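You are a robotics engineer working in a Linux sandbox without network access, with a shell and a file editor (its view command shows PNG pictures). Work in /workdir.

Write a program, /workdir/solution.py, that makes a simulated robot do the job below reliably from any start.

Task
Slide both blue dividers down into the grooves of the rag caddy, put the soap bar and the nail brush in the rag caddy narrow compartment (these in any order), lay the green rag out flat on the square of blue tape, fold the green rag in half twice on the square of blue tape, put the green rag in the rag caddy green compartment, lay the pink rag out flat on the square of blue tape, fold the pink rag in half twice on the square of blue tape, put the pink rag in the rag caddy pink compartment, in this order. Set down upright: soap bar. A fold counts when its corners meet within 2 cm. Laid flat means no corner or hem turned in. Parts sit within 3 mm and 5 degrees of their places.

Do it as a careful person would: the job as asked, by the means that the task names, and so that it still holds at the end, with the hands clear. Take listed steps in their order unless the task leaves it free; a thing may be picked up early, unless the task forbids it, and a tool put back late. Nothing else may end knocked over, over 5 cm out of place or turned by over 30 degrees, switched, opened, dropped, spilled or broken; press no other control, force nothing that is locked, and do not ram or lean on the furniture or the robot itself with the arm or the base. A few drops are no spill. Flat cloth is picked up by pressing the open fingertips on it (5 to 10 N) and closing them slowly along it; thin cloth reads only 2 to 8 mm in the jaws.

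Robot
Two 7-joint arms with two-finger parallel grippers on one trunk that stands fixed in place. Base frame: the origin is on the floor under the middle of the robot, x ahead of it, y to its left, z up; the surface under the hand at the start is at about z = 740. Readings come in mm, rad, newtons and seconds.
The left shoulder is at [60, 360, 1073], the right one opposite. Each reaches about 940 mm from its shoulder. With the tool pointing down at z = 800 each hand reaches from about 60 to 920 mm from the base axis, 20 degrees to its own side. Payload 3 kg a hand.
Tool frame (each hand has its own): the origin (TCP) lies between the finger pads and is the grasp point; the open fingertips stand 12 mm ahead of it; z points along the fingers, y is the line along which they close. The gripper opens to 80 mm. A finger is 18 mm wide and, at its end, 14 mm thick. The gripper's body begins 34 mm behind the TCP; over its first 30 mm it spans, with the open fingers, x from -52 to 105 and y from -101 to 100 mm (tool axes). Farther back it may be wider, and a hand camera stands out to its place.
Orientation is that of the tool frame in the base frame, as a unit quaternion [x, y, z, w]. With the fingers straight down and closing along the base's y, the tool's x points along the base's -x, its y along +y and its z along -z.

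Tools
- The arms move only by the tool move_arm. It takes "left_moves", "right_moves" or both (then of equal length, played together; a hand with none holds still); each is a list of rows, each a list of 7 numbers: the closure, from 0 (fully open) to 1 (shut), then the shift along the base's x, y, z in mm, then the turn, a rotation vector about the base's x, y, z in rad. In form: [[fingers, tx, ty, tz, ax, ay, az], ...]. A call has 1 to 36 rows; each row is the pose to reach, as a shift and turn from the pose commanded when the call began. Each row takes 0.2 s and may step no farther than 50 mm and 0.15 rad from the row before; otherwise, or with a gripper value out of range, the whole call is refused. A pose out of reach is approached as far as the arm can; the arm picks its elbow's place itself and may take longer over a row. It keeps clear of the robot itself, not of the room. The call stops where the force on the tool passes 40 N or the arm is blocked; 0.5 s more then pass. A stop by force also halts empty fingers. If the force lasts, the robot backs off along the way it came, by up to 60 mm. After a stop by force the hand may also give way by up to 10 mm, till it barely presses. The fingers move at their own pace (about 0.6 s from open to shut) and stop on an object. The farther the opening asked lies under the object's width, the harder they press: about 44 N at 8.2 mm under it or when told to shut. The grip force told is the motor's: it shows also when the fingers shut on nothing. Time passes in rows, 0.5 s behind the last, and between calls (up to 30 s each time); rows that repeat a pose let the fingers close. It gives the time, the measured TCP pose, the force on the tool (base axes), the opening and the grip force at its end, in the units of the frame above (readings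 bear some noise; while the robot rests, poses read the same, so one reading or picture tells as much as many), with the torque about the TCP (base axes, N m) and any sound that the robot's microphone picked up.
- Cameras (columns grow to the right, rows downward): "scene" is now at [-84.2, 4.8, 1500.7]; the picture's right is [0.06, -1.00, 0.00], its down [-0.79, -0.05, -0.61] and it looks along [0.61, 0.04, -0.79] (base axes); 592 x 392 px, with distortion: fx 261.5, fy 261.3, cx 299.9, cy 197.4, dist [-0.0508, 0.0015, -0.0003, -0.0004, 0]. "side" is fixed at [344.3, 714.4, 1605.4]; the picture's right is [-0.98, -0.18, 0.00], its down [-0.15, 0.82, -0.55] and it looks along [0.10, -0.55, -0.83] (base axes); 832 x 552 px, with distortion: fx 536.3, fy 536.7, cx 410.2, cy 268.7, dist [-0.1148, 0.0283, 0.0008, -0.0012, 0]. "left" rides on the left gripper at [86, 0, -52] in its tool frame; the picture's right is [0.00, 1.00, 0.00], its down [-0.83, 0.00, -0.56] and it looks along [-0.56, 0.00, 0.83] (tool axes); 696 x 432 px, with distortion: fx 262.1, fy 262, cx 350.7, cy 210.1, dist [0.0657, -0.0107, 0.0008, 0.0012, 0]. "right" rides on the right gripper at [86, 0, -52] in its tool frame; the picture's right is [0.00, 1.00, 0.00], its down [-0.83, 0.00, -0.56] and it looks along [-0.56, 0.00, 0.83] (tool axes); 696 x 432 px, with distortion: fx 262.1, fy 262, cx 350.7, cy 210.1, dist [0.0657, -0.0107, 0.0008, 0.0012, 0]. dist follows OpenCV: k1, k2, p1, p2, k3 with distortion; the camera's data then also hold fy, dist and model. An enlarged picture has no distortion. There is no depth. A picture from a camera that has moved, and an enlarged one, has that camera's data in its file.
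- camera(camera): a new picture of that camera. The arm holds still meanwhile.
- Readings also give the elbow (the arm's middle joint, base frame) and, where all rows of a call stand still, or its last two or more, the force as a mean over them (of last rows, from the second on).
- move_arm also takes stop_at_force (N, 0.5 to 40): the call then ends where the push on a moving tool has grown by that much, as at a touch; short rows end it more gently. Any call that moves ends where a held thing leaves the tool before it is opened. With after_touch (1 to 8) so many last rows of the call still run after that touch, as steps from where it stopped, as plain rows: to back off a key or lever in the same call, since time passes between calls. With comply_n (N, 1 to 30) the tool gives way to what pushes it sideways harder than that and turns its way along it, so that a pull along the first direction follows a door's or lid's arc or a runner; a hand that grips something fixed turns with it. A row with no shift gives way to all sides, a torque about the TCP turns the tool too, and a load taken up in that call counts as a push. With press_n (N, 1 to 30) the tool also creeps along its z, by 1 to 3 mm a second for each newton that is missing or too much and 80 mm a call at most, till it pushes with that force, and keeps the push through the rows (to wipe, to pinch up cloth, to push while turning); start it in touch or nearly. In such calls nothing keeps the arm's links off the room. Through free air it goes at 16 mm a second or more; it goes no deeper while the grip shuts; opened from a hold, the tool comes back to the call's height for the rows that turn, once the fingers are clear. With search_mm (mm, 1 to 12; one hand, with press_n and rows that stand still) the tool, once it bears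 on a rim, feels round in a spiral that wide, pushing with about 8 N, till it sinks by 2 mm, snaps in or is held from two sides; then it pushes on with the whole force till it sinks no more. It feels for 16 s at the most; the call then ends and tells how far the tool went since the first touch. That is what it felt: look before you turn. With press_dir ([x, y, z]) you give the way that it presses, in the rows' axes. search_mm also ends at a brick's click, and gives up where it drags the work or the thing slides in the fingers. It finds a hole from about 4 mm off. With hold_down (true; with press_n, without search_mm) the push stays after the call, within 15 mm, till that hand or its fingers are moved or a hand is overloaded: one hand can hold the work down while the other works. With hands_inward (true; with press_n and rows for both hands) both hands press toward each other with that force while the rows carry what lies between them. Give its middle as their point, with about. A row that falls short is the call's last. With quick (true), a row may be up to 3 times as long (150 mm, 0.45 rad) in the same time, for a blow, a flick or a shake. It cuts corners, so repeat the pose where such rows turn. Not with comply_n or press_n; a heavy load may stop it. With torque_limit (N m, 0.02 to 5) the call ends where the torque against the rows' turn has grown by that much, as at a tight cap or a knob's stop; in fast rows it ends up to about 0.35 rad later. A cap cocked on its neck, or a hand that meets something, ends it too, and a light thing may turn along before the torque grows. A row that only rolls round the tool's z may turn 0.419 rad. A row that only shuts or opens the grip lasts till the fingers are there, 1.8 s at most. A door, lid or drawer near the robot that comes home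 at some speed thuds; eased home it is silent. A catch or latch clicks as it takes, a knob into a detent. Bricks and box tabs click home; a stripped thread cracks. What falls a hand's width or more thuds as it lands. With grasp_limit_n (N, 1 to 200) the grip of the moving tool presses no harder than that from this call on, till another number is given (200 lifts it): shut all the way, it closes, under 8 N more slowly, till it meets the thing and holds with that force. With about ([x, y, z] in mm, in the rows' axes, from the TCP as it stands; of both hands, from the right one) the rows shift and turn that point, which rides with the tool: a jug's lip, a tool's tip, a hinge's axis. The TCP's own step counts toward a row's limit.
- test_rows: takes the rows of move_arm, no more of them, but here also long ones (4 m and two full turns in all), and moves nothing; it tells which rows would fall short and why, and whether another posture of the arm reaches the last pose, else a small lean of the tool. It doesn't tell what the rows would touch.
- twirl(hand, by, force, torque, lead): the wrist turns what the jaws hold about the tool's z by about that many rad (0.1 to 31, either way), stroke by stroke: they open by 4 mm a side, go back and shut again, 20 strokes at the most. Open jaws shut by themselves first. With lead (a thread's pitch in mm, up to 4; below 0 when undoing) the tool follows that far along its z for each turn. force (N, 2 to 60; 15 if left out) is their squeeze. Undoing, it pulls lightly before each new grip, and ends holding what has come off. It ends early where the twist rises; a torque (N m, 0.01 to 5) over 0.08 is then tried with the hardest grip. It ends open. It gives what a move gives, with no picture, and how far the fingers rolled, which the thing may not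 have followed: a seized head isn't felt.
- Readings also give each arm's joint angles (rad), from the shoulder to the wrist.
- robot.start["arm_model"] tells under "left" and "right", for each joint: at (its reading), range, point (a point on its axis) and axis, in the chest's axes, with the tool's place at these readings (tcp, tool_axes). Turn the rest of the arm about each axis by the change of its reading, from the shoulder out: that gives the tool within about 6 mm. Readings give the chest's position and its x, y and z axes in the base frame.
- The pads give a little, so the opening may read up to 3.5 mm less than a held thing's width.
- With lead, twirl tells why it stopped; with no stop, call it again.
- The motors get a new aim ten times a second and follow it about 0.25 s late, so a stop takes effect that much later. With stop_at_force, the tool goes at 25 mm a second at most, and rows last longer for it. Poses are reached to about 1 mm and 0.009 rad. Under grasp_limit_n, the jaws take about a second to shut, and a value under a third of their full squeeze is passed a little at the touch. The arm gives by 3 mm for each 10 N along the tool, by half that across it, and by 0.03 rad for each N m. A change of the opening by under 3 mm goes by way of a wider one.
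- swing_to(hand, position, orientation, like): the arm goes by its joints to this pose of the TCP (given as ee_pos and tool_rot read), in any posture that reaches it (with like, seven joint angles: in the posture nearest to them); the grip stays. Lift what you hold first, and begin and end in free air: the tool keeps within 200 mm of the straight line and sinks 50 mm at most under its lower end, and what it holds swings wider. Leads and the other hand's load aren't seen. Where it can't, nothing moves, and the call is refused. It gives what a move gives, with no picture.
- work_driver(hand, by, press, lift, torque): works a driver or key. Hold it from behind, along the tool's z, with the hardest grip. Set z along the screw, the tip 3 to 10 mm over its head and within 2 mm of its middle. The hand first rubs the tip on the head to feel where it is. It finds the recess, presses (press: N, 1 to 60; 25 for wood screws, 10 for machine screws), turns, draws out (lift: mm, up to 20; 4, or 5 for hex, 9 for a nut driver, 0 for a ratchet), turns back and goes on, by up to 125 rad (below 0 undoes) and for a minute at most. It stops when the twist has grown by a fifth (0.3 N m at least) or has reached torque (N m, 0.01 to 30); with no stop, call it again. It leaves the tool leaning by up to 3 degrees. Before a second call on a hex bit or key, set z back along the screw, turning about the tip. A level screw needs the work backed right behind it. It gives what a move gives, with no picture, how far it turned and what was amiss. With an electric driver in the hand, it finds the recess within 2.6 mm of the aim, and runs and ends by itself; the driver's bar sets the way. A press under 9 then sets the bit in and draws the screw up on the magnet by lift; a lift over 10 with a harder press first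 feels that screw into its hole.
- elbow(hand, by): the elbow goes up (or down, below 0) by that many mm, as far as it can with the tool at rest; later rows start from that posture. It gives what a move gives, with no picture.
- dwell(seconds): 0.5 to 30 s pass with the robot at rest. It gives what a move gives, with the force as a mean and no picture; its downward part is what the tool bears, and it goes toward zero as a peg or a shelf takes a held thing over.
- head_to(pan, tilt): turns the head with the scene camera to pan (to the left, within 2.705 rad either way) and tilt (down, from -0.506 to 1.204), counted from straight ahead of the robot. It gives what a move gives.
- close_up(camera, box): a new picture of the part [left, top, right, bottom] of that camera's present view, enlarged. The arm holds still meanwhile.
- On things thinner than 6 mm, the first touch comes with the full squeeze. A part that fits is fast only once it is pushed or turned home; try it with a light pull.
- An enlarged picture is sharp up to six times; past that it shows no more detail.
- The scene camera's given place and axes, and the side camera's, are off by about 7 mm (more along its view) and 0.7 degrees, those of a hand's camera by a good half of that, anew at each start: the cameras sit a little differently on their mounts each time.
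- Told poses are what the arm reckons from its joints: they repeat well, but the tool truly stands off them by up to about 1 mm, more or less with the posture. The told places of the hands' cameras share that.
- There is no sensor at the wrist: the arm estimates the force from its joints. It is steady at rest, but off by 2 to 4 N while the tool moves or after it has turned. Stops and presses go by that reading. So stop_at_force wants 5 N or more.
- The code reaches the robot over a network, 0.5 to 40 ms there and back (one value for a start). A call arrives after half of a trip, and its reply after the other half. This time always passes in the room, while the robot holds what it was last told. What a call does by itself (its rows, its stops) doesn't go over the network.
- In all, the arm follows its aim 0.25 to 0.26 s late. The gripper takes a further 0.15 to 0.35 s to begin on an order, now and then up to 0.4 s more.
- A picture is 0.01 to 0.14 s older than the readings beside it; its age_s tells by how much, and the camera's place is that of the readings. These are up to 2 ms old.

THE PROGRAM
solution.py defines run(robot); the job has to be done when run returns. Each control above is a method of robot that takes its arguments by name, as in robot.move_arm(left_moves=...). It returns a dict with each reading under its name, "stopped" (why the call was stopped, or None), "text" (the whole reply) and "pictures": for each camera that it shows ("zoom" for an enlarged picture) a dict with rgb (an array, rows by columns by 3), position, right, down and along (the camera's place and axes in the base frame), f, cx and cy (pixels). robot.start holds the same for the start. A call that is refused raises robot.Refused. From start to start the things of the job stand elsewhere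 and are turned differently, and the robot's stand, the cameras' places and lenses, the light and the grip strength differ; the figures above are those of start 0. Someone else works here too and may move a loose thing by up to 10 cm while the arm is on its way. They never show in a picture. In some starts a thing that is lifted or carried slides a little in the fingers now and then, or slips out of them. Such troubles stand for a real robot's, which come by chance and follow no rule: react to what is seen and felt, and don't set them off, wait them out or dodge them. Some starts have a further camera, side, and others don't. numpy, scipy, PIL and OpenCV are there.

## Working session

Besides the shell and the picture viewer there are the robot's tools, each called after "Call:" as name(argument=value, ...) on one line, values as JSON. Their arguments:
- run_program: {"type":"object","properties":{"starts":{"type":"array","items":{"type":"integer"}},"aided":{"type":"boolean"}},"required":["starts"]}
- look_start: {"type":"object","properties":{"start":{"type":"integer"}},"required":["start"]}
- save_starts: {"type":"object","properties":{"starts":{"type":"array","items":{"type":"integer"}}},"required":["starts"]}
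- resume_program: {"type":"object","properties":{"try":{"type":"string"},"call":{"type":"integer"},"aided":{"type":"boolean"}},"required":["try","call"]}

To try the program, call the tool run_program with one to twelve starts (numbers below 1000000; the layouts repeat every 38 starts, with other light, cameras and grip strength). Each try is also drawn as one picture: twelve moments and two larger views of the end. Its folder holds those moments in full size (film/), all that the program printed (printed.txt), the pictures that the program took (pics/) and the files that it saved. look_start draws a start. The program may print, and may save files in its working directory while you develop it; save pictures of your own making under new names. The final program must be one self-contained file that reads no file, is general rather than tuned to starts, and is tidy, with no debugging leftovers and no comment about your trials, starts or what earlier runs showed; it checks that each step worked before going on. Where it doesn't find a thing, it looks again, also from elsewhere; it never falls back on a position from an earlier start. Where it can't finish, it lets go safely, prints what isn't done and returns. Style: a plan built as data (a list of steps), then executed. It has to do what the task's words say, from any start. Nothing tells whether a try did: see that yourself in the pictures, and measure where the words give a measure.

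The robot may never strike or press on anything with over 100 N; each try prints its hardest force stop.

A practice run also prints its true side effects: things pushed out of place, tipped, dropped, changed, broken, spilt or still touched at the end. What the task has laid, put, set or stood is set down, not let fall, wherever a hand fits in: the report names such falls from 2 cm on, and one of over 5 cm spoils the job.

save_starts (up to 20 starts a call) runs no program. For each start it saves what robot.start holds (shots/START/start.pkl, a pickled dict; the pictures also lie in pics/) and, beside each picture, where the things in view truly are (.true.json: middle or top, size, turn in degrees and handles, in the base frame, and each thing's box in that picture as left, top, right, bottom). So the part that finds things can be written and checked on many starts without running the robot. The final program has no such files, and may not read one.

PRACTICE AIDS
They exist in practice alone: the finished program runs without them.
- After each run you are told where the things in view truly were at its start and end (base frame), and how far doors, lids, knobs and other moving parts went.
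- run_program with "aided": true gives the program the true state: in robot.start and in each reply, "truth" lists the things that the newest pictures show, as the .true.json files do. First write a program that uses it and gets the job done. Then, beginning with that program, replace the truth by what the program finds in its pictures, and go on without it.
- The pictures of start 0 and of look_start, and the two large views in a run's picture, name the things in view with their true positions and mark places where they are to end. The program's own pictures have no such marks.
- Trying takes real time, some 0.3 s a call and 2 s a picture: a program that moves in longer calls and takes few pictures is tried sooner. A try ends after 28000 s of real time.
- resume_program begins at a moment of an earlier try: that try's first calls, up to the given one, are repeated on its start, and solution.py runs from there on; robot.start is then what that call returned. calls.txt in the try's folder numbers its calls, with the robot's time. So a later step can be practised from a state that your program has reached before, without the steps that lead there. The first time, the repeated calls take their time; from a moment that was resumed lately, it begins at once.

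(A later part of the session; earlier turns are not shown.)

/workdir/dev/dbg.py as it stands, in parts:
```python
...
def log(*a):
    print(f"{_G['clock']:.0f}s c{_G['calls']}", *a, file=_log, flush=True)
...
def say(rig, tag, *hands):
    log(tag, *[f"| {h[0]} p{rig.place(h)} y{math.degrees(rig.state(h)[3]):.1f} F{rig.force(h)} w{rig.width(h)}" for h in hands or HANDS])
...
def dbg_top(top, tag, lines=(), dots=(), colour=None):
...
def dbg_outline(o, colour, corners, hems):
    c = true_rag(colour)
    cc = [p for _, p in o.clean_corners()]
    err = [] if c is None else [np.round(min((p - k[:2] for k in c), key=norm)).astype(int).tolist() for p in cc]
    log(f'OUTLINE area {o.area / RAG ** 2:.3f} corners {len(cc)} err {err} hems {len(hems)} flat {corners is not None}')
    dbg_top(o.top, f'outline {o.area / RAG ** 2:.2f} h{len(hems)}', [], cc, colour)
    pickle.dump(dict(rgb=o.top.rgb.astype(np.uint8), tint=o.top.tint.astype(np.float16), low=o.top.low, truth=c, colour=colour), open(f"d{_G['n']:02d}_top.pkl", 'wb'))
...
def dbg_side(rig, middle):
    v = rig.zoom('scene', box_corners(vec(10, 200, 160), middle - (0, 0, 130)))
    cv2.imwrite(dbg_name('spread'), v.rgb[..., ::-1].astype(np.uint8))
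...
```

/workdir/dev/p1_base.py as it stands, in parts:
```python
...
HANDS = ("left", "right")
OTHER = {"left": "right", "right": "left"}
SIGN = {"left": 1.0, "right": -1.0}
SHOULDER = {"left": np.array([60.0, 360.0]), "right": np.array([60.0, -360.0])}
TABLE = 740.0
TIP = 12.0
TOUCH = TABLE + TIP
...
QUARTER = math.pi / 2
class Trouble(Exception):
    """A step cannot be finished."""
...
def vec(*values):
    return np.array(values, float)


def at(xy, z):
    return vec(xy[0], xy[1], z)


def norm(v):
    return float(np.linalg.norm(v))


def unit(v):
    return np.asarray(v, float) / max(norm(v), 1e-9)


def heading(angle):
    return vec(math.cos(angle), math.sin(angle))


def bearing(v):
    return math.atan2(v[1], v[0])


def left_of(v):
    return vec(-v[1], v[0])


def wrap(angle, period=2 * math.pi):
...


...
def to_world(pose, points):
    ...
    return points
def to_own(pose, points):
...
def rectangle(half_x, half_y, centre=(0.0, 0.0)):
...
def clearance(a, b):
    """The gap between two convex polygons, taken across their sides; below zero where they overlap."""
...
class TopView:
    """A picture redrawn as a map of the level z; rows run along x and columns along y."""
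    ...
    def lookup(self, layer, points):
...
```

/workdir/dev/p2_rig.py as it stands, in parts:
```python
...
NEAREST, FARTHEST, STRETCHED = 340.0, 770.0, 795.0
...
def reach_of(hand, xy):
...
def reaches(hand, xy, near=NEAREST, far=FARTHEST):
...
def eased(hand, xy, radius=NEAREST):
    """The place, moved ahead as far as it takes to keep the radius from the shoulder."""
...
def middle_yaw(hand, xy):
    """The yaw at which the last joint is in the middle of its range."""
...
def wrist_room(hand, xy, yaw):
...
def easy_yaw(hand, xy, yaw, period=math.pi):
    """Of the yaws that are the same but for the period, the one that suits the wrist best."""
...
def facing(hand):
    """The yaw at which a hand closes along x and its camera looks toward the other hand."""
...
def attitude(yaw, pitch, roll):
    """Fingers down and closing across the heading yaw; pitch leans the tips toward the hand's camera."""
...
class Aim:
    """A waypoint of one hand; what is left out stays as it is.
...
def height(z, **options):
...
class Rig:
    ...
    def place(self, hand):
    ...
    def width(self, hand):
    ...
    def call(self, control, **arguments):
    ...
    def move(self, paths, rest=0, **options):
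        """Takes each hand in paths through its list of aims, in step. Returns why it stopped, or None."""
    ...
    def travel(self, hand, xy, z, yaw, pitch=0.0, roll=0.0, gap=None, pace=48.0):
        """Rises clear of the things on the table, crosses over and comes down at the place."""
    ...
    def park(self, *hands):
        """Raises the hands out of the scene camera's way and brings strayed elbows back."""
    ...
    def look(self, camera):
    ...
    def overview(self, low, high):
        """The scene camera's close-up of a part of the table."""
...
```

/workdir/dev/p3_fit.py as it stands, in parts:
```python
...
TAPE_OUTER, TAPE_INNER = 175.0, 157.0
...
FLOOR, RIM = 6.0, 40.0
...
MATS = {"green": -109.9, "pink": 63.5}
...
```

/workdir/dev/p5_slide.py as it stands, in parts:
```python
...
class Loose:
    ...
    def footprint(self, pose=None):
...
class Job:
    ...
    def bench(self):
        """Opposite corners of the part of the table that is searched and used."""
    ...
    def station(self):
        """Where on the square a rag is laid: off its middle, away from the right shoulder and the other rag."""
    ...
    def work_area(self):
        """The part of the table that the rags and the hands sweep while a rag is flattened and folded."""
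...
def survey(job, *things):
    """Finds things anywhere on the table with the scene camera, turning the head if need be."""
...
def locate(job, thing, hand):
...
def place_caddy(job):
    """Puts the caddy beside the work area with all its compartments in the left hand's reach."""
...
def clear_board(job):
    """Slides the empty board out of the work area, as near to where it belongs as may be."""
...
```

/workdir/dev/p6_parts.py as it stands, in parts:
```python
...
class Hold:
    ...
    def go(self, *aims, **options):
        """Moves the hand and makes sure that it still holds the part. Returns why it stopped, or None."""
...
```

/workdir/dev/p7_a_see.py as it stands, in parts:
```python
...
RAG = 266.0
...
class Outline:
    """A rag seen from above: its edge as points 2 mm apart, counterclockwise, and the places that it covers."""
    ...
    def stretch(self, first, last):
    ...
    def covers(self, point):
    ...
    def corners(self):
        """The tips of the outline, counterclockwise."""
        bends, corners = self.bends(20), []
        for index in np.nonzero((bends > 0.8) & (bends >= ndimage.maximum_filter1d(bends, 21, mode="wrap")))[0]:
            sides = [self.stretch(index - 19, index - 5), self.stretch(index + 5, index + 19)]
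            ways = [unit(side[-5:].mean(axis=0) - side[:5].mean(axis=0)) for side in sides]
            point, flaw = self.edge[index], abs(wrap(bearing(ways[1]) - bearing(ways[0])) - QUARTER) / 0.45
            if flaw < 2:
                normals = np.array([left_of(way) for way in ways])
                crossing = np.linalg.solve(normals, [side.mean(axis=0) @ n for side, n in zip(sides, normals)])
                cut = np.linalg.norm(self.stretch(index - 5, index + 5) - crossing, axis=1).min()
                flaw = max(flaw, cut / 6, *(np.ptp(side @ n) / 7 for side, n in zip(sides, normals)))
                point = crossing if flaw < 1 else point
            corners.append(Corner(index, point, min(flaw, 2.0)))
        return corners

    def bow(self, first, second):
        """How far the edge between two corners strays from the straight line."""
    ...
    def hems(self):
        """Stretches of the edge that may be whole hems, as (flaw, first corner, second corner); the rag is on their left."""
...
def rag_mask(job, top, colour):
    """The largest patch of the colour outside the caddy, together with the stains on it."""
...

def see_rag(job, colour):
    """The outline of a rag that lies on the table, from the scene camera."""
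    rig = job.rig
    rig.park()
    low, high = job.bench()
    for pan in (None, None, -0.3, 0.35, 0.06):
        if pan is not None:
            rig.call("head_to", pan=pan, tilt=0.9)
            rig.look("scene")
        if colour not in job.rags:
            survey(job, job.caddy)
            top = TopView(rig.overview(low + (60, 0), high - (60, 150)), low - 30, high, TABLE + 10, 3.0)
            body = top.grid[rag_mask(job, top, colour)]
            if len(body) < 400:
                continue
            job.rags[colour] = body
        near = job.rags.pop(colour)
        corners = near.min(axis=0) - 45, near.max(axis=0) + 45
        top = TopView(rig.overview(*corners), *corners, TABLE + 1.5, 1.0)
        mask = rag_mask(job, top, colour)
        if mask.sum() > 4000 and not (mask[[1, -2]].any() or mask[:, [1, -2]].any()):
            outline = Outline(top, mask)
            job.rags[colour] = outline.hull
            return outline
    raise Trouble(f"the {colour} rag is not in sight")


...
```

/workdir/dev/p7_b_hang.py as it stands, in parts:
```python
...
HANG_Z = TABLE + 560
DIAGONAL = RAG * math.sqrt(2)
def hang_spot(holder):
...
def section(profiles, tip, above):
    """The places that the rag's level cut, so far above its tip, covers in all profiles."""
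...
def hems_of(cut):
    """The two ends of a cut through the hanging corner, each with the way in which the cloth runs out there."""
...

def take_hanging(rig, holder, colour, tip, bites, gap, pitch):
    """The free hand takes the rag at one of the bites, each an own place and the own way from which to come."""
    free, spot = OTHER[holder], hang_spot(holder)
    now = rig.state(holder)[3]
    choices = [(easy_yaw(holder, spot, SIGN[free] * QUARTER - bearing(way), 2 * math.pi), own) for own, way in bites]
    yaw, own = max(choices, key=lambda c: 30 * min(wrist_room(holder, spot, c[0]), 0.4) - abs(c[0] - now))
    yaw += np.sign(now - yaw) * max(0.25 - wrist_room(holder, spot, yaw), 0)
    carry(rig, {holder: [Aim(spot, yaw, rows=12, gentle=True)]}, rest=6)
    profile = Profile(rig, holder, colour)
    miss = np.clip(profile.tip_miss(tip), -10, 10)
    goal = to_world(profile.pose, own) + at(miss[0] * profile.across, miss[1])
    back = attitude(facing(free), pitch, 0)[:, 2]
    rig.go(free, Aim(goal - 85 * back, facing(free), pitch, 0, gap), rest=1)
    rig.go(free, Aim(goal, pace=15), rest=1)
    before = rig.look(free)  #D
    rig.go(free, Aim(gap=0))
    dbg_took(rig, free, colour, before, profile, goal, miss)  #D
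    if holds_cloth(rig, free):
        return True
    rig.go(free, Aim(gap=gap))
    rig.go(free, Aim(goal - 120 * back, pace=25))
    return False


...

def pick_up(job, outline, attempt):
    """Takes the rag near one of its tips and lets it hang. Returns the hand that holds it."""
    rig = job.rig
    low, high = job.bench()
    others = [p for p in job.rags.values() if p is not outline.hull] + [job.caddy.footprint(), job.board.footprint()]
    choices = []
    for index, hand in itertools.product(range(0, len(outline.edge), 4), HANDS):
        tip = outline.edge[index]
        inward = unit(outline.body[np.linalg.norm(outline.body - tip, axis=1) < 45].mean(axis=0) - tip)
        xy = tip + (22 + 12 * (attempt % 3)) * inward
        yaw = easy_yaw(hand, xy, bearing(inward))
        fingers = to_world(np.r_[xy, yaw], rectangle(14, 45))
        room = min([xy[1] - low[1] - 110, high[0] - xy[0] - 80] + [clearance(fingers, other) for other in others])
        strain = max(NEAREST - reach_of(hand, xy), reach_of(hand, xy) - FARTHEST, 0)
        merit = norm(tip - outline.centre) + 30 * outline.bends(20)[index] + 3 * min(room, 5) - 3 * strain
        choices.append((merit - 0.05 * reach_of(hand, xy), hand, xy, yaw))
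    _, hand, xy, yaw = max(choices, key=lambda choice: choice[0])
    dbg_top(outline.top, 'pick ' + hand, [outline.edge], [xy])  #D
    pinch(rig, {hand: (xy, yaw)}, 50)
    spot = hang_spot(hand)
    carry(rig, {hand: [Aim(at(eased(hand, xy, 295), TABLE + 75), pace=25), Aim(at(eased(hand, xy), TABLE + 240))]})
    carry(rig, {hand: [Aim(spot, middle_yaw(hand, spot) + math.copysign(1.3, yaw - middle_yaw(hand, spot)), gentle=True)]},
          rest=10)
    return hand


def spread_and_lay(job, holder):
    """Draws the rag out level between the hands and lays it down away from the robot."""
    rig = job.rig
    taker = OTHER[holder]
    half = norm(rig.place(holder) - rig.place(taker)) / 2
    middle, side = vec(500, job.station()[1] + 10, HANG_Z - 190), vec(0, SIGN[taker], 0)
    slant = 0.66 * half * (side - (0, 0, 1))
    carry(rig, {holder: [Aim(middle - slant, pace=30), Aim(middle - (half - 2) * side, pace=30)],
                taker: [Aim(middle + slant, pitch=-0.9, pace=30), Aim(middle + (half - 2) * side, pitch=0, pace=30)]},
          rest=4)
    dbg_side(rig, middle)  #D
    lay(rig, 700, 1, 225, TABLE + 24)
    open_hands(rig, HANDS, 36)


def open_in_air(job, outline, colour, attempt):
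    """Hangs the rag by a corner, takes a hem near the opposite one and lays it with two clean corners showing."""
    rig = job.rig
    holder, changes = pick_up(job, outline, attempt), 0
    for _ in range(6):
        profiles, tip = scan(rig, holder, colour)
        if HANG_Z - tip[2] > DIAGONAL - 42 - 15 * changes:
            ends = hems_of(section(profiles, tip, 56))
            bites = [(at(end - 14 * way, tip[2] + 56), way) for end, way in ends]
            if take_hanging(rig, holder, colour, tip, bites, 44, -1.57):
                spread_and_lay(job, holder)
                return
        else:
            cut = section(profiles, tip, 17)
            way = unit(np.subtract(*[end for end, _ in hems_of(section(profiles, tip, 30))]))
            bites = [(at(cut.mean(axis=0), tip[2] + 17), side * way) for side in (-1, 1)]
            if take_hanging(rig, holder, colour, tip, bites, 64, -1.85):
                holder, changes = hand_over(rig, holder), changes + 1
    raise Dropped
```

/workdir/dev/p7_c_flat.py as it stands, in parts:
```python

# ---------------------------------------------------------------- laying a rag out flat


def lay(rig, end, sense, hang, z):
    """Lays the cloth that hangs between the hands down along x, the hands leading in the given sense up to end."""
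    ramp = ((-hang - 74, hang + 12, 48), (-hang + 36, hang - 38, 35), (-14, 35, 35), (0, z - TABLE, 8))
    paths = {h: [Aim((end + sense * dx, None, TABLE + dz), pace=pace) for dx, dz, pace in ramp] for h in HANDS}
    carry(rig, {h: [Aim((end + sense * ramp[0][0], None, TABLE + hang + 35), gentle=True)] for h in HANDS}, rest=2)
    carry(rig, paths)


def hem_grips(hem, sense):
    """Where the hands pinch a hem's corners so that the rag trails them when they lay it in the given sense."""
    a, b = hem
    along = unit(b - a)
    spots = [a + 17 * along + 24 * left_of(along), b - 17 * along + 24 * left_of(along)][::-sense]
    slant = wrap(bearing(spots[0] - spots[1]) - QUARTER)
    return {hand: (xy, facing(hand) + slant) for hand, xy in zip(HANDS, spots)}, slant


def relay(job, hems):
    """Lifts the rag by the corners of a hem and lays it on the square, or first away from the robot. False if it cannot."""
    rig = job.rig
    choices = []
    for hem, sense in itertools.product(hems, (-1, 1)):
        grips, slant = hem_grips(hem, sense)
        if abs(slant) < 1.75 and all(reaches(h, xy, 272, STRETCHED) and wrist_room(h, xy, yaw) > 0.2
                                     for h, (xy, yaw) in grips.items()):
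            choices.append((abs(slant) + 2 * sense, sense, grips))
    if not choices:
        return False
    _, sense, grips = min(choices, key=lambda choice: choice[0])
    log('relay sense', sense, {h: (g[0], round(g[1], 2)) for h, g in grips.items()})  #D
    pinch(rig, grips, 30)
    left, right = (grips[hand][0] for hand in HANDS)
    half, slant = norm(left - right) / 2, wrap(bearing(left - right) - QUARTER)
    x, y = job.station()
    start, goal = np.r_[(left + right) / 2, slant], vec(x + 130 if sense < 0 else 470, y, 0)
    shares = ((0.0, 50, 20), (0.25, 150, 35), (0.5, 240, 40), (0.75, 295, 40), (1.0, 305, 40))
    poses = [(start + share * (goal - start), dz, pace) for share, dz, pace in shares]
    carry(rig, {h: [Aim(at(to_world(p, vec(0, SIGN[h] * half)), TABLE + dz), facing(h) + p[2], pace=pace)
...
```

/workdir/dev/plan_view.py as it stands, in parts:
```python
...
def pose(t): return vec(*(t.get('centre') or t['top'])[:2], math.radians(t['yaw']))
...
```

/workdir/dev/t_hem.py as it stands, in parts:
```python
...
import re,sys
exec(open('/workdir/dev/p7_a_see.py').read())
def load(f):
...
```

View /tmp/m.png

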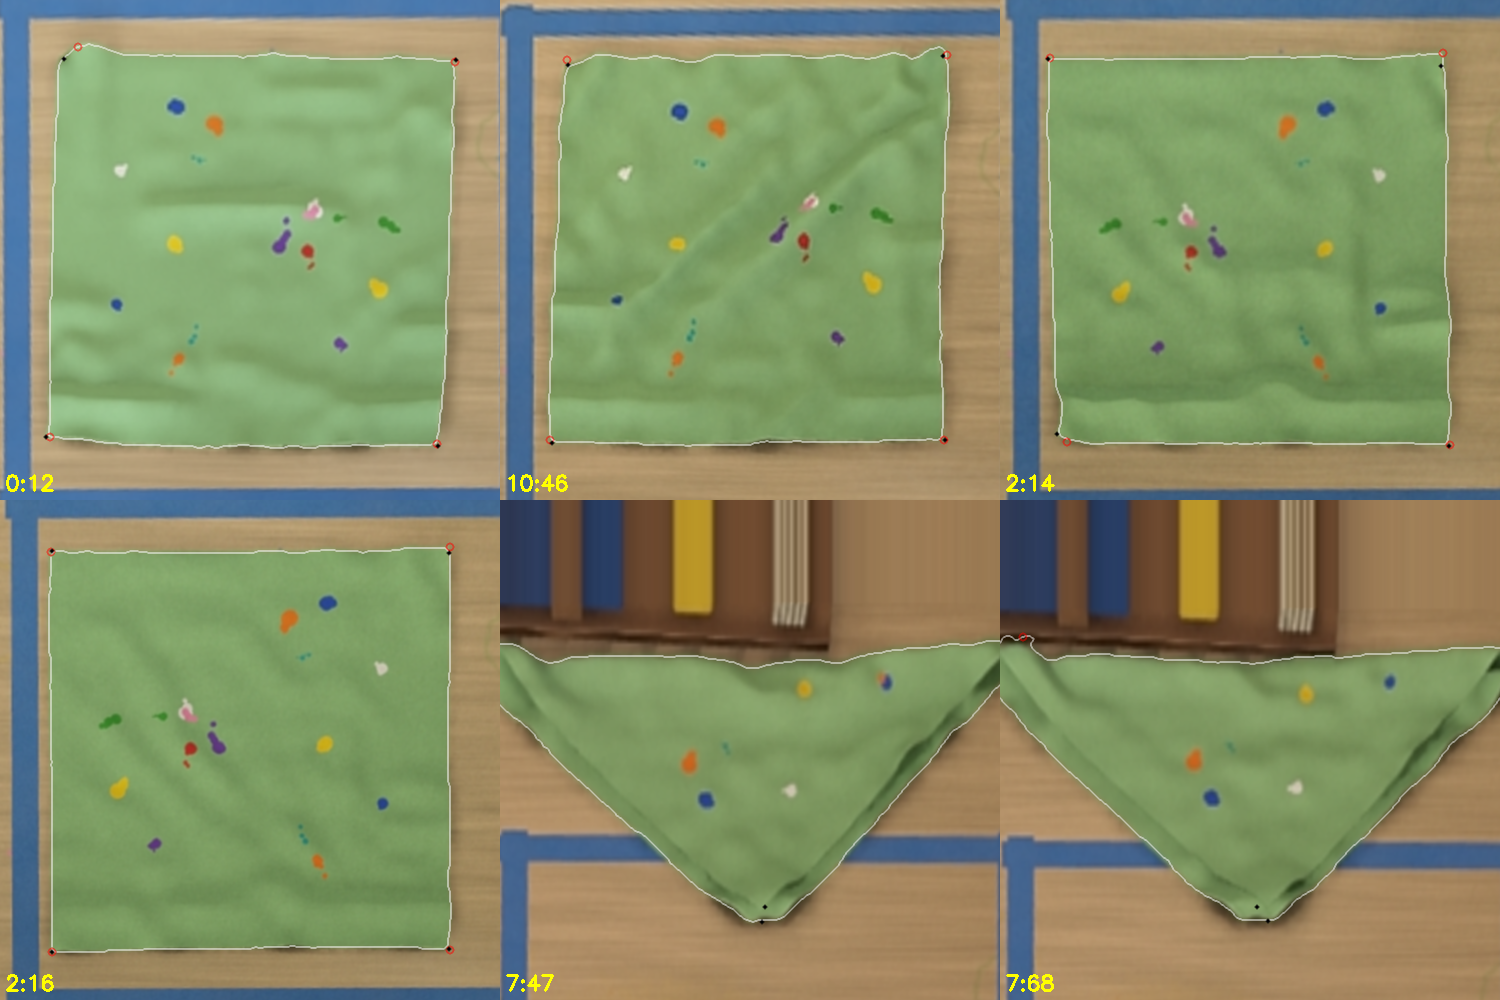

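```bash
cd /workdir/dev; sed -n 1,30p p6_recover.py; grep -n "^def " p6_recover.py; sed -n '/^def room_on_table/,/^def hand_across/p' p6_recover.py; sed -n 1,40p p3_fit.py | grep -n "=" | head -30; grep -h -B1 "FOLD2" ../runs/036_start*/log.txt | cut -c1-170; grep -h -A1 "strip slant" ../runs/036_start*/log.txt | cut -c1-170
```

```text
# ---------------------------------------------------------------- a part that has slipped or is out of its place

Solid = collections.namedtuple("Solid", "frame half colour")
Grip = collections.namedtuple("Grip", "tool gap pitch")


def solids(job):
    """All that is known to be on the table, as boxes."""
    caddy, board, square = frame_of(job.caddy.pose), frame_of(job.board.pose), frame_of(job.square)
    boxes = [(caddy, (0, 0, 0), (*CADDY_OUTER, FLOOR - 3), None), (board, (0, 0, 0), (*PLATE[:2], FLOOR - 3), "dark"),
             (caddy, (0, GROOVES[0], 0), (83, 7, FLOOR - 3), "tan"), (caddy, (0, 170, 0), (83, 27, FLOOR - 3), "tan")]
    for side in (-1, 1):
        boxes += [(caddy, (86.5 * side, 0, RIM / 2), (3.5, 200, RIM / 2), "tan"),
                  (caddy, (0, 196.5 * side, RIM / 2), (90, 3.5, RIM / 2), "tan"),
                  (square, (166 * side, 0, -3), (9, 190, 0.1), "blue"), (square, (0, 166 * side, -3), (190, 9, 0.1), "blue")]
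        boxes += [(board, (x, y * side, POST_TOP / 2), (10, 3.5, POST_TOP / 2), "dark") for x in POSTS for y in (15, 29.5)]
    for placed, thing in ((caddy, job.caddy), (board, job.board)):
        boxes += [(placed, centre, half, part.colour) for part, (half, centre) in thing.load.items()]
    return [Solid(placed @ frame(centre), vec(*half), colour) for placed, centre, half, colour in boxes]


def bristles(view, handle):
    """Where a half-size picture shows pale tufts with dark gaps between them, or either of these near the brush's handle."""
    tint = view.tint(cv2.GaussianBlur(view.rgb, (0, 0), 0.6))
    gaps = ndimage.black_tophat(tint[..., 2], 7) > 0.3
    pale = has_colour(tint, "pale")
    tufts = (ndimage.uniform_filter(1.0 * gaps, 9) > 0.12) & (ndimage.uniform_filter(1.0 * pale, 9) > 0.25)
    near = ndimage.distance_transform_edt(~handle) < 12 * view.focal[0] / (view.place[2] - TABLE)
9:def solids(job):
24:def bristles(view, handle):
34:def evidence(job, part, view):
58:def evidence_at(view, picture, points):
64:def likeliest_spot(sights, centre, span):
73:def fit_outline(sights, half, spot, chance):
104:def hand_for(xy):
109:def find_part(job, part):
142:def hand_points(gap):
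150:def room_round(points, boxes):
155:def best_grip(job, hand, half, placed, ways, alongs, pitches=(0.0,), suits=lambda tool, pitch: True):
185:def any_grip(job, hand, part, placed):
197:def room_on_table(job, polygon):
201:def open_spot(job):
212:def set_aside(job, hand, pitch=0.0, twist=0.0):
223:def empty_hands(job):
237:def hand_across(job, taken):
254:def nudge(job, hand, placed):
274:def feel_in_narrow(job, part):
285:def recover(job, part):
def room_on_table(job, polygon):
    return min(clearance(polygon, other) for other in (job.caddy.footprint(), job.board.footprint(), *job.rags.values()))


def open_spot(job):
    """A pose on the bare table at which both hands can get at a part."""
    def merit(pose):
        strain = sum(max(abs(reach_of(hand, pose) - best) - 80, 0) for hand, best in zip(HANDS, (560, 600)))
        return min(room_on_table(job, to_world(pose, rectangle(110, 75))), 45) - 0.15 * strain

    spots = lattice(np.arange(job.square[0] - 80, 720, 20), np.arange(-240, 260, 20))
    return max((np.r_[xy, bearing(xy - SHOULDER["left"]) - QUARTER + twist] for twist in (0, 0.5, -0.5, 1.0) for xy in spots
                if all(reaches(hand, xy, 390, 730) for hand in HANDS)), key=merit)


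def set_aside(job, hand, pitch=0.0, twist=0.0):
    """Lowers what the hand holds to the bare table, with the hand at the pitch, and lets go. Gives the place."""
    rig, spot = job.rig, open_spot(job)
    rig.go(hand, height(rig.place(hand)[2] + 18, pace=9))
    rig.travel(hand, spot, TABLE + 110, easy_yaw(hand, spot, spot[2] + twist), pitch, pace=35)
    rig.go(hand, height(TOUCH, pace=5), stop_at_force=6)
    rig.go(hand, Aim(gap=min(rig.width(hand) + 22, 80)))
    rig.go(hand, Aim(rig.place(hand) - 70 * rig.tool(hand)[:3, 2], pace=20), height(TRAVEL, pitch=0))
    return spot[:2]


def empty_hands(job):
    """Sets down any part that a hand still holds."""
    rig = job.rig
    for hand in HANDS:
        if rig.gap[hand] < 1 and rig.width(hand) > 3:
            if rig.gap[OTHER[hand]] < 1:
                rig.go(OTHER[hand], Aim(gap=80))
            rig.park(OTHER[hand])
            spot = set_aside(job, hand)
            for part in job.dividers + [job.soap, job.brush]:
                part.last_seen = spot
    rig.move({hand: [Aim(gap=30), height(max(rig.place(hand)[2], TRAVEL), pace=25)] for hand in HANDS})


def hand_across(job, taken):
5:ON_TABLE, IN_JAWS, FREE = (0, 1, 5), (0, 1, 2, 4, 5), (0, 1, 2, 3, 4, 5)
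6:Fit = collections.namedtuple("Fit", "frame doubt support")
9:def step_from(colour, to=None):
18:    along = unit(end - start)
19:    steps = np.arange(trim, norm(end - start) - trim + 0.1, spacing)
23:def outline_marks(corners, z, trim, spacing, facing=1.0):
25:                           for a, b in zip(corners, np.roll(corners, -1, axis=0))])
28:def box_marks(half, eye, spacing, centre=(0.0, 0.0, 0.0)):
30:    eye, axes, marks = eye - centre, np.eye(3), [np.zeros((0, 3, 3))]
31:    for k, (a, b) in itertools.product(range(3), itertools.product((-1, 1), repeat=2)):
32:        i, j = (k + 1) % 3, (k + 2) % 3
33:        if (a * eye[i] > half[i]) != (b * eye[j] > half[j]):
34:            middle = a * half[i] * axes[i] + b * half[j] * axes[j]
35:            outward = unit(np.cross(axes[k], middle - eye))
354s c173 pinched | l p[ 399.1 -128.5  756.9] y0.4 F[ 1.5 -0.4 10.3] w3.6 | r p[ 487.6 -125.1  757.2] y180.9 F[ 0.8 -1.1 10.5] w4.4
376s c182 FOLD2 green spread 14.2 [[-9, 12, 1], [-16, 7, 1], [-12, 3, 2], [-8, 3, 12]] top 761.0 open 0.26
--
682s c366 pinched | l p[400.8 -78.6 756.9] y-0.5 F[ 4.2 -2.4  8.3] w4.2 | r p[489.  -77.  757.6] y179.6 F[-1.2 -3.1 10.7] w10.1
704s c375 FOLD2 green spread 30.3 [[-27, 5, 1], [-29, -3, 4], [-40, -4, 5], [-14, 10, 12]] top 762.0 open 0.27
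--
1184s c635 pinched | l p[398.5 -79.1 757. ] y0.0 F[ 2.  -1.4  8.5] w4.6 | r p[487.  -76.8 757.3] y180.1 F[ 0.4 -4.1  9.8] w7.8
1206s c644 FOLD2 green spread 14.2 [[1, 12, 1], [-3, 7, 1], [-7, 5, 2], [-8, 1, 2]] top 769.0 open 0.26
--
576s c345 pinched | l p[401.  -77.4 756.4] y-0.5 F[ 0.5 -0.6  8.4] w3.7 | r p[489.7 -75.7 756.9] y179.9 F[-4.8  5.  11.9] w9.2
600s c354 FOLD2 green spread 34.7 [[-22, -3, 1], [-8, 18, 2], [-6, 11, 2], [2, 22, 3]] top 758.0 open 0.27
--
1089s c599 pinched | l p[401.4 -77.3 756.6] y0.5 F[ 3.  -0.2  7.9] w4.0 | r p[489.7 -74.4 756.6] y180.7 F[-5.   3.9 12.9] w4.4
1112s c608 FOLD2 pink spread 12.1 [[-5, 12, 1], [-7, 5, 3], [-15, 6, 4], [-4, 2, 7]] top 766.0 open 0.27
341s c170    strip slant 0.007 x [-127.8    0.1] y 263.0 area 0.489
352s c172 pressed | l p[ 399.1 -128.2  756.9] y0.5 F[-0.8  2.8 10.1] w55.9 | r p[ 487.4 -125.8  757.1] y180.7 F[-3.1 -2.3 13.1] w55.9
--
668s c363    strip slant -0.009 x [-129.7    0.1] y 263.2 area 0.489
676s c365 pressed | l p[400.2 -78.2 756.9] y-0.5 F[2.2 1.1 8. ] w55.8 | r p[488.9 -77.2 757.6] y179.5 F[-2.5 -5.4 11.7] w55.8
--
1169s c632    strip slant 0.001 x [-127.2   -0.2] y 263.0 area 0.484
1178s c634 pressed | l p[397.9 -78.4 756.6] y-0.2 F[1.7 0.4 7.8] w55.8 | r p[487.2 -77.8 757.3] y180.0 F[-0.5 -5.4 10.2] w54.9
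--
566s c342    strip slant -0.011 x [-129.2   -0.1] y 263.0 area 0.492
574s c344 pressed | l p[400.6 -76.7 756.7] y-0.7 F[-0.5  1.5  8.9] w55.7 | r p[489.2 -76.3 756.5] y179.5 F[-3.7  2.8 12.2] w56.1
--
1073s c596    strip slant 0.011 x [-129.3   -0.1] y 263.7 area 0.495
1083s c598 pressed | l p[400.7 -77.  756.5] y0.5 F[0.4 2.6 8.2] w55.7 | r p[489.9 -74.6 756.6] y180.5 F[-5.8  2.5 13.8] w55.9
```

```bash
cd /workdir/dev; python3 - <<'EOF'
s=open('p7_a_see.py').read()
s=s.replace("bends, corners = self.bends(20), []","bends, corners = self.bends(24), []").replace("(bends > 0.8)","(bends > 0.7)")
a=s.index('def see_rag(job, colour):')
s=s[:a]+'''def sight_rag(job, colour):
    """The outline of a rag on the table, from the scene camera; None if it does not show there."""
    rig = job.rig
    rig.park()
    low, high = job.bench()
    for pan in (None, None, -0.3, 0.35, 0.06):
        if pan is not None:
            rig.call("head_to", pan=pan, tilt=0.9)
            rig.look("scene")
        if colour not in job.rags:
            survey(job, job.caddy)
            top = TopView(rig.overview(low + (60, 0), high - (60, 150)), low - 30, high, TABLE + 10, 3.0)
            body = top.grid[rag_mask(job, top, colour)]
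            if len(body) < 400:
                continue
            job.rags[colour] = body
        near = job.rags.pop(colour)
        corners = near.min(axis=0) - 45, near.max(axis=0) + 45
        top = TopView(rig.overview(*corners), *corners, TABLE + 1.5, 1.0)
        mask = rag_mask(job, top, colour)
        if mask.sum() > 4000 and not (mask[[1, -2]].any() or mask[:, [1, -2]].any()):
            outline = Outline(top, mask)
            job.rags[colour] = outline.hull
            return outline
    return None


def see_rag(job, colour):
    """The outline of a rag, which is fetched to the table first if it has fallen into the caddy."""
    for _ in range(4):
        outline = sight_rag(job, colour)
        if outline:
            return outline
        fish_out(job, colour)
    raise Trouble(f"the {colour} rag is not in sight")


def look_down(rig, hand, xy, yaw, above):
    """A picture from straight above a place."""
    axes = attitude(yaw, 0.59, 0)
    tool = at(xy, TABLE + above) - axes @ (86, 0, -52)
    rig.travel(hand, tool[:2], tool[2], yaw, 0.59, gap=80)
    return rig.look(hand)


def fish_out(job, colour):
    """Pinches where the caddy shows most of the rag's colour, and lays what comes up on the table."""
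    rig, caddy = job.rig, job.caddy
    place_caddy(job)
    locate(job, caddy, "left")
    top = TopView(rig.look("left"), caddy.pose[:2] - 220, caddy.pose[:2] + 220, TABLE + 20, 2.0)
    shares = ndimage.uniform_filter(1.0 * top.mask(colour), 25)
    spots = [(top.lookup(shares, caddy.spot((x, y + dy))) * (0.5 if mat == colour else 1.0), (x, y + dy))
             for mat, y in MATS.items() for x in (-45, 0, 45) for dy in (-50, 0, 50)]
    xy = caddy.spot(max(spots, key=lambda spot: spot[0] + job.chance.uniform(0, 0.3))[1])
    rig.travel("left", xy, TABLE + 85, easy_yaw("left", xy, caddy.pose[2] + QUARTER), gap=40)
    rig.go("left", height(TOUCH + FLOOR, pace=4), stop_at_force=9)
    rig.go("left", Aim(gap=0))
    rig.go("left", height(TABLE + 120, pace=20), height(TABLE + 330))
    set_down_cloth(job)


# ---------------------------------------------------------------- pinching and carrying cloth


def touch_level(pitch=0.0):
    """The height at which the fingertips press on the cloth with some 5 to 10 N."""
    return TABLE + TIP * math.cos(pitch) + 9 * abs(math.sin(pitch))


def hover(rig, grips, gap, pitch=0.0):
    """Brings the hands down over their places, each from its own side; grips gives each hand's place and yaw."""
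    paths = {}
    for hand, (xy, yaw) in grips.items():
        aside = vec(0, SIGN[hand] * 90) - 50 * heading(yaw) if pitch else vec(0, 0)
        paths[hand] = [Aim(at(eased(hand, xy + aside), TABLE + 190), yaw, pitch, 0, gap),
                       Aim(at(eased(hand, xy, 295), TABLE + 75)), Aim(at(xy, touch_level(pitch) + 18), pace=30)]
    rig.move(paths, rest=1)
    if any(norm(rig.place(hand)[:2] - xy) > 8 for hand, (xy, _) in grips.items()):
        raise Dropped


def press(rig, places, level):
    """Sets the fingertips softly on the cloth at each hand's place."""
    for _ in range(2):
        if not rig.move({h: [Aim(at(xy, level + 6), pace=6), height(level, pace=1.6)] for h, xy in places.items()}, rest=1):
            return


def pinch(rig, grips, gap, pitch=0.0, depth=0.0, good=(0.9, 80.0)):
    """Presses the open fingertips on the cloth and closes them along it, again till the opening is a good one."""
    hover(rig, grips, gap, pitch)
    hands, level = list(grips), touch_level(pitch) - depth
    for retry, shift in enumerate((0, 0, 3, -3)):
        if retry:
            wider = gap + 4 + 2 * retry
            rig.move({h: [Aim(gap=wider if holds_cloth(rig, h) else 0, rows=3), height(level + 14, pace=6), Aim(gap=wider)]
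                      for h in hands}, rest=1)
        press(rig, {h: grips[h][0] + shift * left_of(heading(grips[h][1])) for h in hands}, level - 0.5 * retry)
        say(rig, 'pressed', *hands)  #D
        if rig.move({h: [Aim(gap=0)] for h in hands}):
            rig.move({h: [Aim(gap=0)] for h in hands})
        say(rig, 'pinched', *hands)  #D
        hands = [h for h in hands if not good[0] < rig.width(h) < good[1]]
        if not hands:
            return
    if not all(holds_cloth(rig, hand) for hand in hands):
        raise Dropped


def holds_cloth(rig, hand):
    return rig.gap[hand] < 1 and rig.width(hand) > 0.9


def carry(rig, paths, rest=0):
    """Moves hands that hold cloth."""
    holders = [hand for hand in paths if rig.gap[hand] < 1]
    if rig.move(paths, rest=rest) or not all(holds_cloth(rig, hand) for hand in holders):
        raise Dropped


def open_hands(rig, hands, gap):
    rig.move({h: [Aim(gap=gap)] for h in hands})
    rig.move({h: [height(rig.place(h)[2] + 30, pace=15)] for h in hands})


def set_down_cloth(job):
    """Lays down whatever cloth the hands still hold, and opens them."""
    rig = job.rig
    holders = [hand for hand in HANDS if holds_cloth(rig, hand)]
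    if len(holders) == 1 and rig.place(holders[0])[2] > TABLE + 60:
        hand = holders[0]
        open_hands(rig, [OTHER[hand]], 60)
        rig.park(OTHER[hand])
        x, y = job.station()
        rig.go(hand, height(max(rig.place(hand)[2], TABLE + 330)), Aim((650, y, TABLE + 330), facing(hand), 0, 0),
               Aim((470, y, TABLE + 35), pace=30))
    elif holders:
        rig.move({h: [Aim((None, None, min(rig.place(h)[2], TABLE + 60)), pitch=0, roll=0, pace=30)] for h in holders})
    open_hands(rig, HANDS, 40)
    rig.park()
'''
open('p7_a_see.py','w').write(s)

s=open('p7_b_hang.py').read()
a=s.index('def pick_up(job, outline, attempt):'); b=s.index('def spread_and_lay')
s=s[:a]+'''def pick_up(job, outline):
    """Takes the rag near one of its tips, a square one by choice, and lets it hang. Returns the hand that holds it."""
    rig = job.rig
    low, high = job.bench()
    others = [p for p in job.rags.values() if p is not outline.hull] + [job.caddy.footprint(), job.board.footprint()]
    bends, inset, choices = outline.bends(24), job.chance.uniform(22, 34), []
    for index, hand in itertools.product(range(0, len(outline.edge), 4), HANDS):
        tip = outline.edge[index]
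        inward = unit(outline.body[np.linalg.norm(outline.body - tip, axis=1) < 45].mean(axis=0) - tip)
        xy = tip + inset * inward
        yaw = easy_yaw(hand, xy, bearing(inward))
        fingers = to_world(np.r_[xy, yaw], rectangle(14, 45))
        room = min([xy[1] - low[1] - 110, high[0] - xy[0] - 80] + [clearance(fingers, other) for other in others])
        strain = max(NEAREST - reach_of(hand, xy), reach_of(hand, xy) - FARTHEST, 0)
        squareness = min(bends[index], 2.6 - bends[index], 1.2)
        merit = 0.3 * norm(tip - outline.centre) + 60 * squareness + 3 * min(room, 5) - 3 * strain
        choices.append((merit - 0.05 * reach_of(hand, xy) + job.chance.uniform(0, 20), hand, xy, yaw))
    _, hand, xy, yaw = max(choices, key=lambda choice: choice[0])
    dbg_top(outline.top, 'pick ' + hand, [outline.edge], [xy])  #D
    pinch(rig, {hand: (xy, yaw)}, 42)
    spot = hang_spot(hand)
    yaw = middle_yaw(hand, spot) + math.copysign(1.3, yaw - middle_yaw(hand, spot))
    carry(rig, {hand: [Aim(at(eased(hand, xy, 295), TABLE + 75), pace=25), Aim(at(eased(hand, xy), TABLE + 240)),
                       Aim(at((eased(hand, xy) + 2 * spot[:2]) / 3, TABLE + 350))]})
    carry(rig, {hand: [Aim(spot, yaw, gentle=True)]}, rest=10)
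    return hand


'''+s[b:]
s=s.replace('''    lay(rig, 700, 1, 225, TABLE + 24)
    open_hands(rig, HANDS, 36)
''','''    lay(rig, 685, 1, 225)
    rig.move({h: [height(TABLE + 24, pace=8)] for h in HANDS})
    open_hands(rig, HANDS, 36)
''')
s=s.replace('''def take_hanging(''','''def hem_bites(profiles, tip):
    """Places on the hems above the lowest tip that lie well off the line from the holding hand down to that tip."""
    for above in (56, 76, 96):
        axis = tip[:2] * (1 - above / (HANG_Z - tip[2]))
        ends = hems_of(section(profiles, tip, above))
        widest = max(norm(end - axis) for end, _ in ends)
        if widest >= 38:
            break
    log('   bite above', above, 'offsets', [round(norm(end - axis)) for end, _ in ends])  #D
    return [(at(end - 14 * way, tip[2] + above), way) for end, way in ends if norm(end - axis) >= min(widest, 38)]


def take_hanging(''')
s=s.replace('''def open_in_air(job, outline, colour, attempt):''','''def open_in_air(job, outline, colour):''').replace("pick_up(job, outline, attempt), 0","pick_up(job, outline), 0")
s=s.replace('''            ends = hems_of(section(profiles, tip, 56))
            bites = [(at(end - 14 * way, tip[2] + 56), way) for end, way in ends]
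            if take_hanging(rig, holder, colour, tip, bites, 44, -1.57):''','''            if take_hanging(rig, holder, colour, tip, hem_bites(profiles, tip), 44, -1.57):''')
open('p7_b_hang.py','w').write(s)

open('p7_c_flat.py','w').write('''

# ---------------------------------------------------------------- laying a rag out flat

HEM_DEPTH = 26.0


def lay(rig, end, sense, hang):
    """Lays the cloth that hangs between the hands down along x, the hands leading in the given sense up to end."""
    limit = min(SHOULDER[h][0] + math.sqrt((STRETCHED - 10) ** 2 - (rig.place(h)[1] - SHOULDER[h][1]) ** 2) for h in HANDS)
    ramp = ((-hang - 80, hang + 12, 48), (-hang + 30, hang - 38, 35), (-20, 38, 35), (0, 34, 12))
    ramp = [(min(end + sense * dx, limit), TABLE + dz, pace) for dx, dz, pace in ramp]
    carry(rig, {h: [Aim((ramp[0][0], None, TABLE + hang + 35), gentle=True)] for h in HANDS}, rest=2)
    carry(rig, {h: [Aim((x, None, z), pace=pace) for x, z, pace in ramp] for h in HANDS})


def hem_spots(outline, first, second):
    """The places inside a hem, as near to its corners as may be, at which both fingers of a hand find cloth."""
    along, spots = unit(second.point - first.point), []
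    for corner, way in ((first, 1), (second, -1)):
        edge = outline.stretch(*sorted((corner.index, corner.index + 45 * way)))
        for inset in range(17, 62, 4):
            foot = edge[np.argmin(np.abs((edge - corner.point) @ along * way - inset))]
            if outline.covers(foot + (HEM_DEPTH + 20) * left_of(along) - 6 * way * along):
                break
        spots.append(foot + HEM_DEPTH * left_of(along))
    return spots


def can_pinch(grips):
    """Whether both hands get to their grips without one of them coming under the other's arm."""
    for hand, (xy, yaw) in grips.items():
        arm = np.linspace(SHOULDER[hand], xy, 30)
        if np.linalg.norm(arm - grips[OTHER[hand]][0], axis=1).min() < 125:
            return False
        if not reaches(hand, xy, 272, STRETCHED) or wrist_room(hand, xy, yaw) < 0.2:
            return False
    return True


def choose_hem(job, outline, held):
    """The best hem to lift the rag by, as its corners, the grips and the sense along x in which to lay it; or None.

    The hem that was held last, when laying in the sense held, is left to hang free this time."""
    choices = []
    for (flaw, first, second), sense in itertools.product(outline.hems(), (-1, 1)):
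        slant = wrap(bearing(sense * (second.point - first.point)) - QUARTER)
        grips = {h: (xy, facing(h) + slant) for h, xy in zip(HANDS, hem_spots(outline, first, second)[::-sense])}
        if flaw < 5.6 and abs(slant) < 1.75 and can_pinch(grips) and (sense != held or abs(slant) > 0.45):
            cost = flaw + 0.6 * abs(slant) + 0.5 * sense + job.chance.uniform(0, 0.6)
            choices.append((cost, (first.point, second.point), grips, sense))
    return min(choices, key=lambda choice: choice[0])[1:] if choices else None


def relay(job, hem, grips, sense):
    """Lifts the rag by the corners of a hem and lays it on the square or, in the sense 1, first beyond it."""
    rig = job.rig
    log('relay sense', sense, {h: (g[0], round(g[1], 2)) for h, g in grips.items()})  #D
    pinch(rig, grips, 32)
    left, right = (grips[hand][0] for hand in HANDS)
    across = unit(left - right)
    middle = right + across * ((np.mean(hem, axis=0) - right) @ across)
    offsets = {h: vec(0, (grips[h][0] - middle) @ across) for h in HANDS}
    x, y = job.station()
    start = np.r_[middle, wrap(bearing(across) - QUARTER)]
    goal = vec(x + 130, y, 0) if sense < 0 else vec(470, max(y, -70), 0)
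    shares = ((0.0, 50, 20), (0.25, 150, 35), (0.5, 240, 40), (0.75, 295, 40), (1.0, 305, 40))
    poses = [(start + share * (goal - start), dz, pace) for share, dz, pace in shares]
    carry(rig, {h: [Aim(at(to_world(p, offsets[h]), TABLE + dz), facing(h) + p[2], pace=pace) for p, dz, pace in poses]
                for h in HANDS}, rest=3)
    slack = RAG - 4 - norm(hem[1] - hem[0])
    if slack > 4:
        rig.move({h: [Aim(rig.place(h) + (0, SIGN[h] * slack / 2, 0), pace=1.2)] for h in HANDS}, stop_at_force=6)
        say(rig, f'stretched {slack:.0f} span {norm(rig.place("left") - rig.place("right")) - norm(left - right):.0f}')  #D
    dbg_side(rig, at(goal, TABLE + 305))  #D
    down = x - RAG / 2 + HEM_DEPTH + 31 if sense < 0 else 660
    lay(rig, down + 12 * sense, sense, RAG - 16)
    spread_hem(rig, down, sense)


def spread_hem(rig, down, sense):
    """Sets the held hem down backward, so that its flap is not tucked under, and wipes the pinch out as the jaws open."""
    rig.move({h: [Aim((down, None, TOUCH + 7), pace=6)] for h in HANDS})
    press(rig, {h: rig.place(h)[:2] for h in HANDS}, TOUCH)
    rig.move({h: [Aim((down + 16 * sense, None, None), gap=32, rows=4), Aim((down + 31 * sense, None, None), pace=4)]
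              for h in HANDS}, rest=1)
    open_hands(rig, HANDS, 32)


def square_corners(job, outline):
    """The four corners, counterclockwise from the near left one, if the rag lies open and straight on the square."""
    corners = outline.corners()
    if len(corners) < 4 or outline.area < 0.88 * RAG ** 2:
        return None
    corners = [max(corners, key=lambda corner: corner.point @ way) for way in ((-1, 1), (-1, -1), (1, -1), (1, 1))]
    points = np.array([corner.point for corner in corners])
    slant = wrap(bearing(points[0] + points[3] - points[1] - points[2]) - QUARTER)
    whole = min(norm(a - b) for a, b in diagonals_of(points)) > DIAGONAL - 36
    return corners if whole and abs(slant) < 0.2 and np.abs(to_own(job.square, points)).max() < TAPE_OUTER - 4 else None


def diagonals_of(points):
    """The ends of the diagonals, the left one first; the shorter diagonal comes first."""
    return sorted([points[[0, 2]], points[[3, 1]]], key=lambda ends: norm(ends[0] - ends[1]))


def unevenness(outline, corners):
    """By how much the rag misses being flat and square; up to 1 it has no corner or hem turned in."""
    pairs = list(zip(corners, corners[1:] + corners[:1]))
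    short, long = (norm(a - b) for a, b in diagonals_of(np.array([corner.point for corner in corners])))
    measures = (max(corner.flaw for corner in corners), max(outline.bow(*pair) for pair in pairs) / 9,
                (RAG - min(norm(a.point - b.point) for a, b in pairs)) / 7, (1 - outline.area / RAG ** 2) / 0.03,
                (DIAGONAL - short) / 7, (long - short) / 5.5)
    log('diagonals', round(short, 1), round(long, 1), 'measures', np.round(measures, 1))  #D
    return max(measures)


def smooth(rig, corners):
    """Draws out the ends of the rag's shorter diagonal, which takes out skew and ridges."""
    ends = dict(zip(HANDS, diagonals_of(np.array([corner.point for corner in corners]))[0]))
    diagonal = ends["left"] - ends["right"]
    way, pull = unit(diagonal), np.clip((DIAGONAL - norm(diagonal)) / 2 + 1, 3, 14)
    spots = {h: ends[h] - SIGN[h] * 24 * way for h in HANDS}
    hover(rig, {h: (spots[h], facing(h)) for h in HANDS}, 6)
    press(rig, spots, TOUCH)
    rig.move({h: [Aim(at(spots[h] + SIGN[h] * pull * way, None), pace=3)] for h in HANDS}, rest=1)
    rig.move({h: [height(TOUCH + 25, pace=15)] for h in HANDS})


def make_room(job):
    """Makes sure that the caddy and the board are out of the rags' way."""
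    survey(job, job.caddy, job.board)
    place_caddy(job)
    clear_board(job)


def lay_flat(job, colour):
    """Works on the rag till it lies flat and square on the tape: opens it, lays it by a hem, and smooths it."""
    make_room(job)
    held, best, stale, pulls, ease = 0, 0.0, 0, 0, 1.0
    for _ in range(45):
        outline = see_rag(job, colour)
        corners, share = square_corners(job, outline), outline.area / RAG ** 2
        dbg_outline(outline, colour, corners, outline.hems())  #D
        try:
            if corners:
                if unevenness(outline, corners) <= ease:
                    job.outline = outline
                    return
                if pulls < (5 if max(corner.flaw for corner in corners) < ease and share > 0.95 else 2):
                    pulls, ease = pulls + 1, min(ease + 0.04, 1.5)
                    smooth(job.rig, corners)
                    continue
            pulls, stale, best = 0, 0 if share > best + 0.04 else stale + 1, max(best, share)
            choice = share > 0.46 and stale < (6 if share > 0.85 else 2) and choose_hem(job, outline, held)
            if choice:
                relay(job, *choice)
                held = choice[2]
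            else:
                best = 0.0
                open_in_air(job, outline, colour)
                held = 1
            job.rags[colour] = job.work_area()
        except Dropped:
            log('DROPPED', job.rig.width('left'), job.rig.width('right'))  #D
            recover_rag(job, colour)
            make_room(job)
    raise Trouble(f"the {colour} rag does not come to lie flat")


def recover_rag(job, colour):
    """Empties the hands after a mishap, and finds the rag anew."""
    set_down_cloth(job)
    job.rags.pop(colour, None)
    see_rag(job, colour)
''')
EOF
sed -i 's/    return vec(xy\[0\], xy\[1\], z)/    return vec(xy[0], xy[1], z)/' p1_base.py; grep -n "def at" -A2 p1_base.py
```

```text
41:def at(xy, z):
42-    return vec(xy[0], xy[1], z)
43-
```

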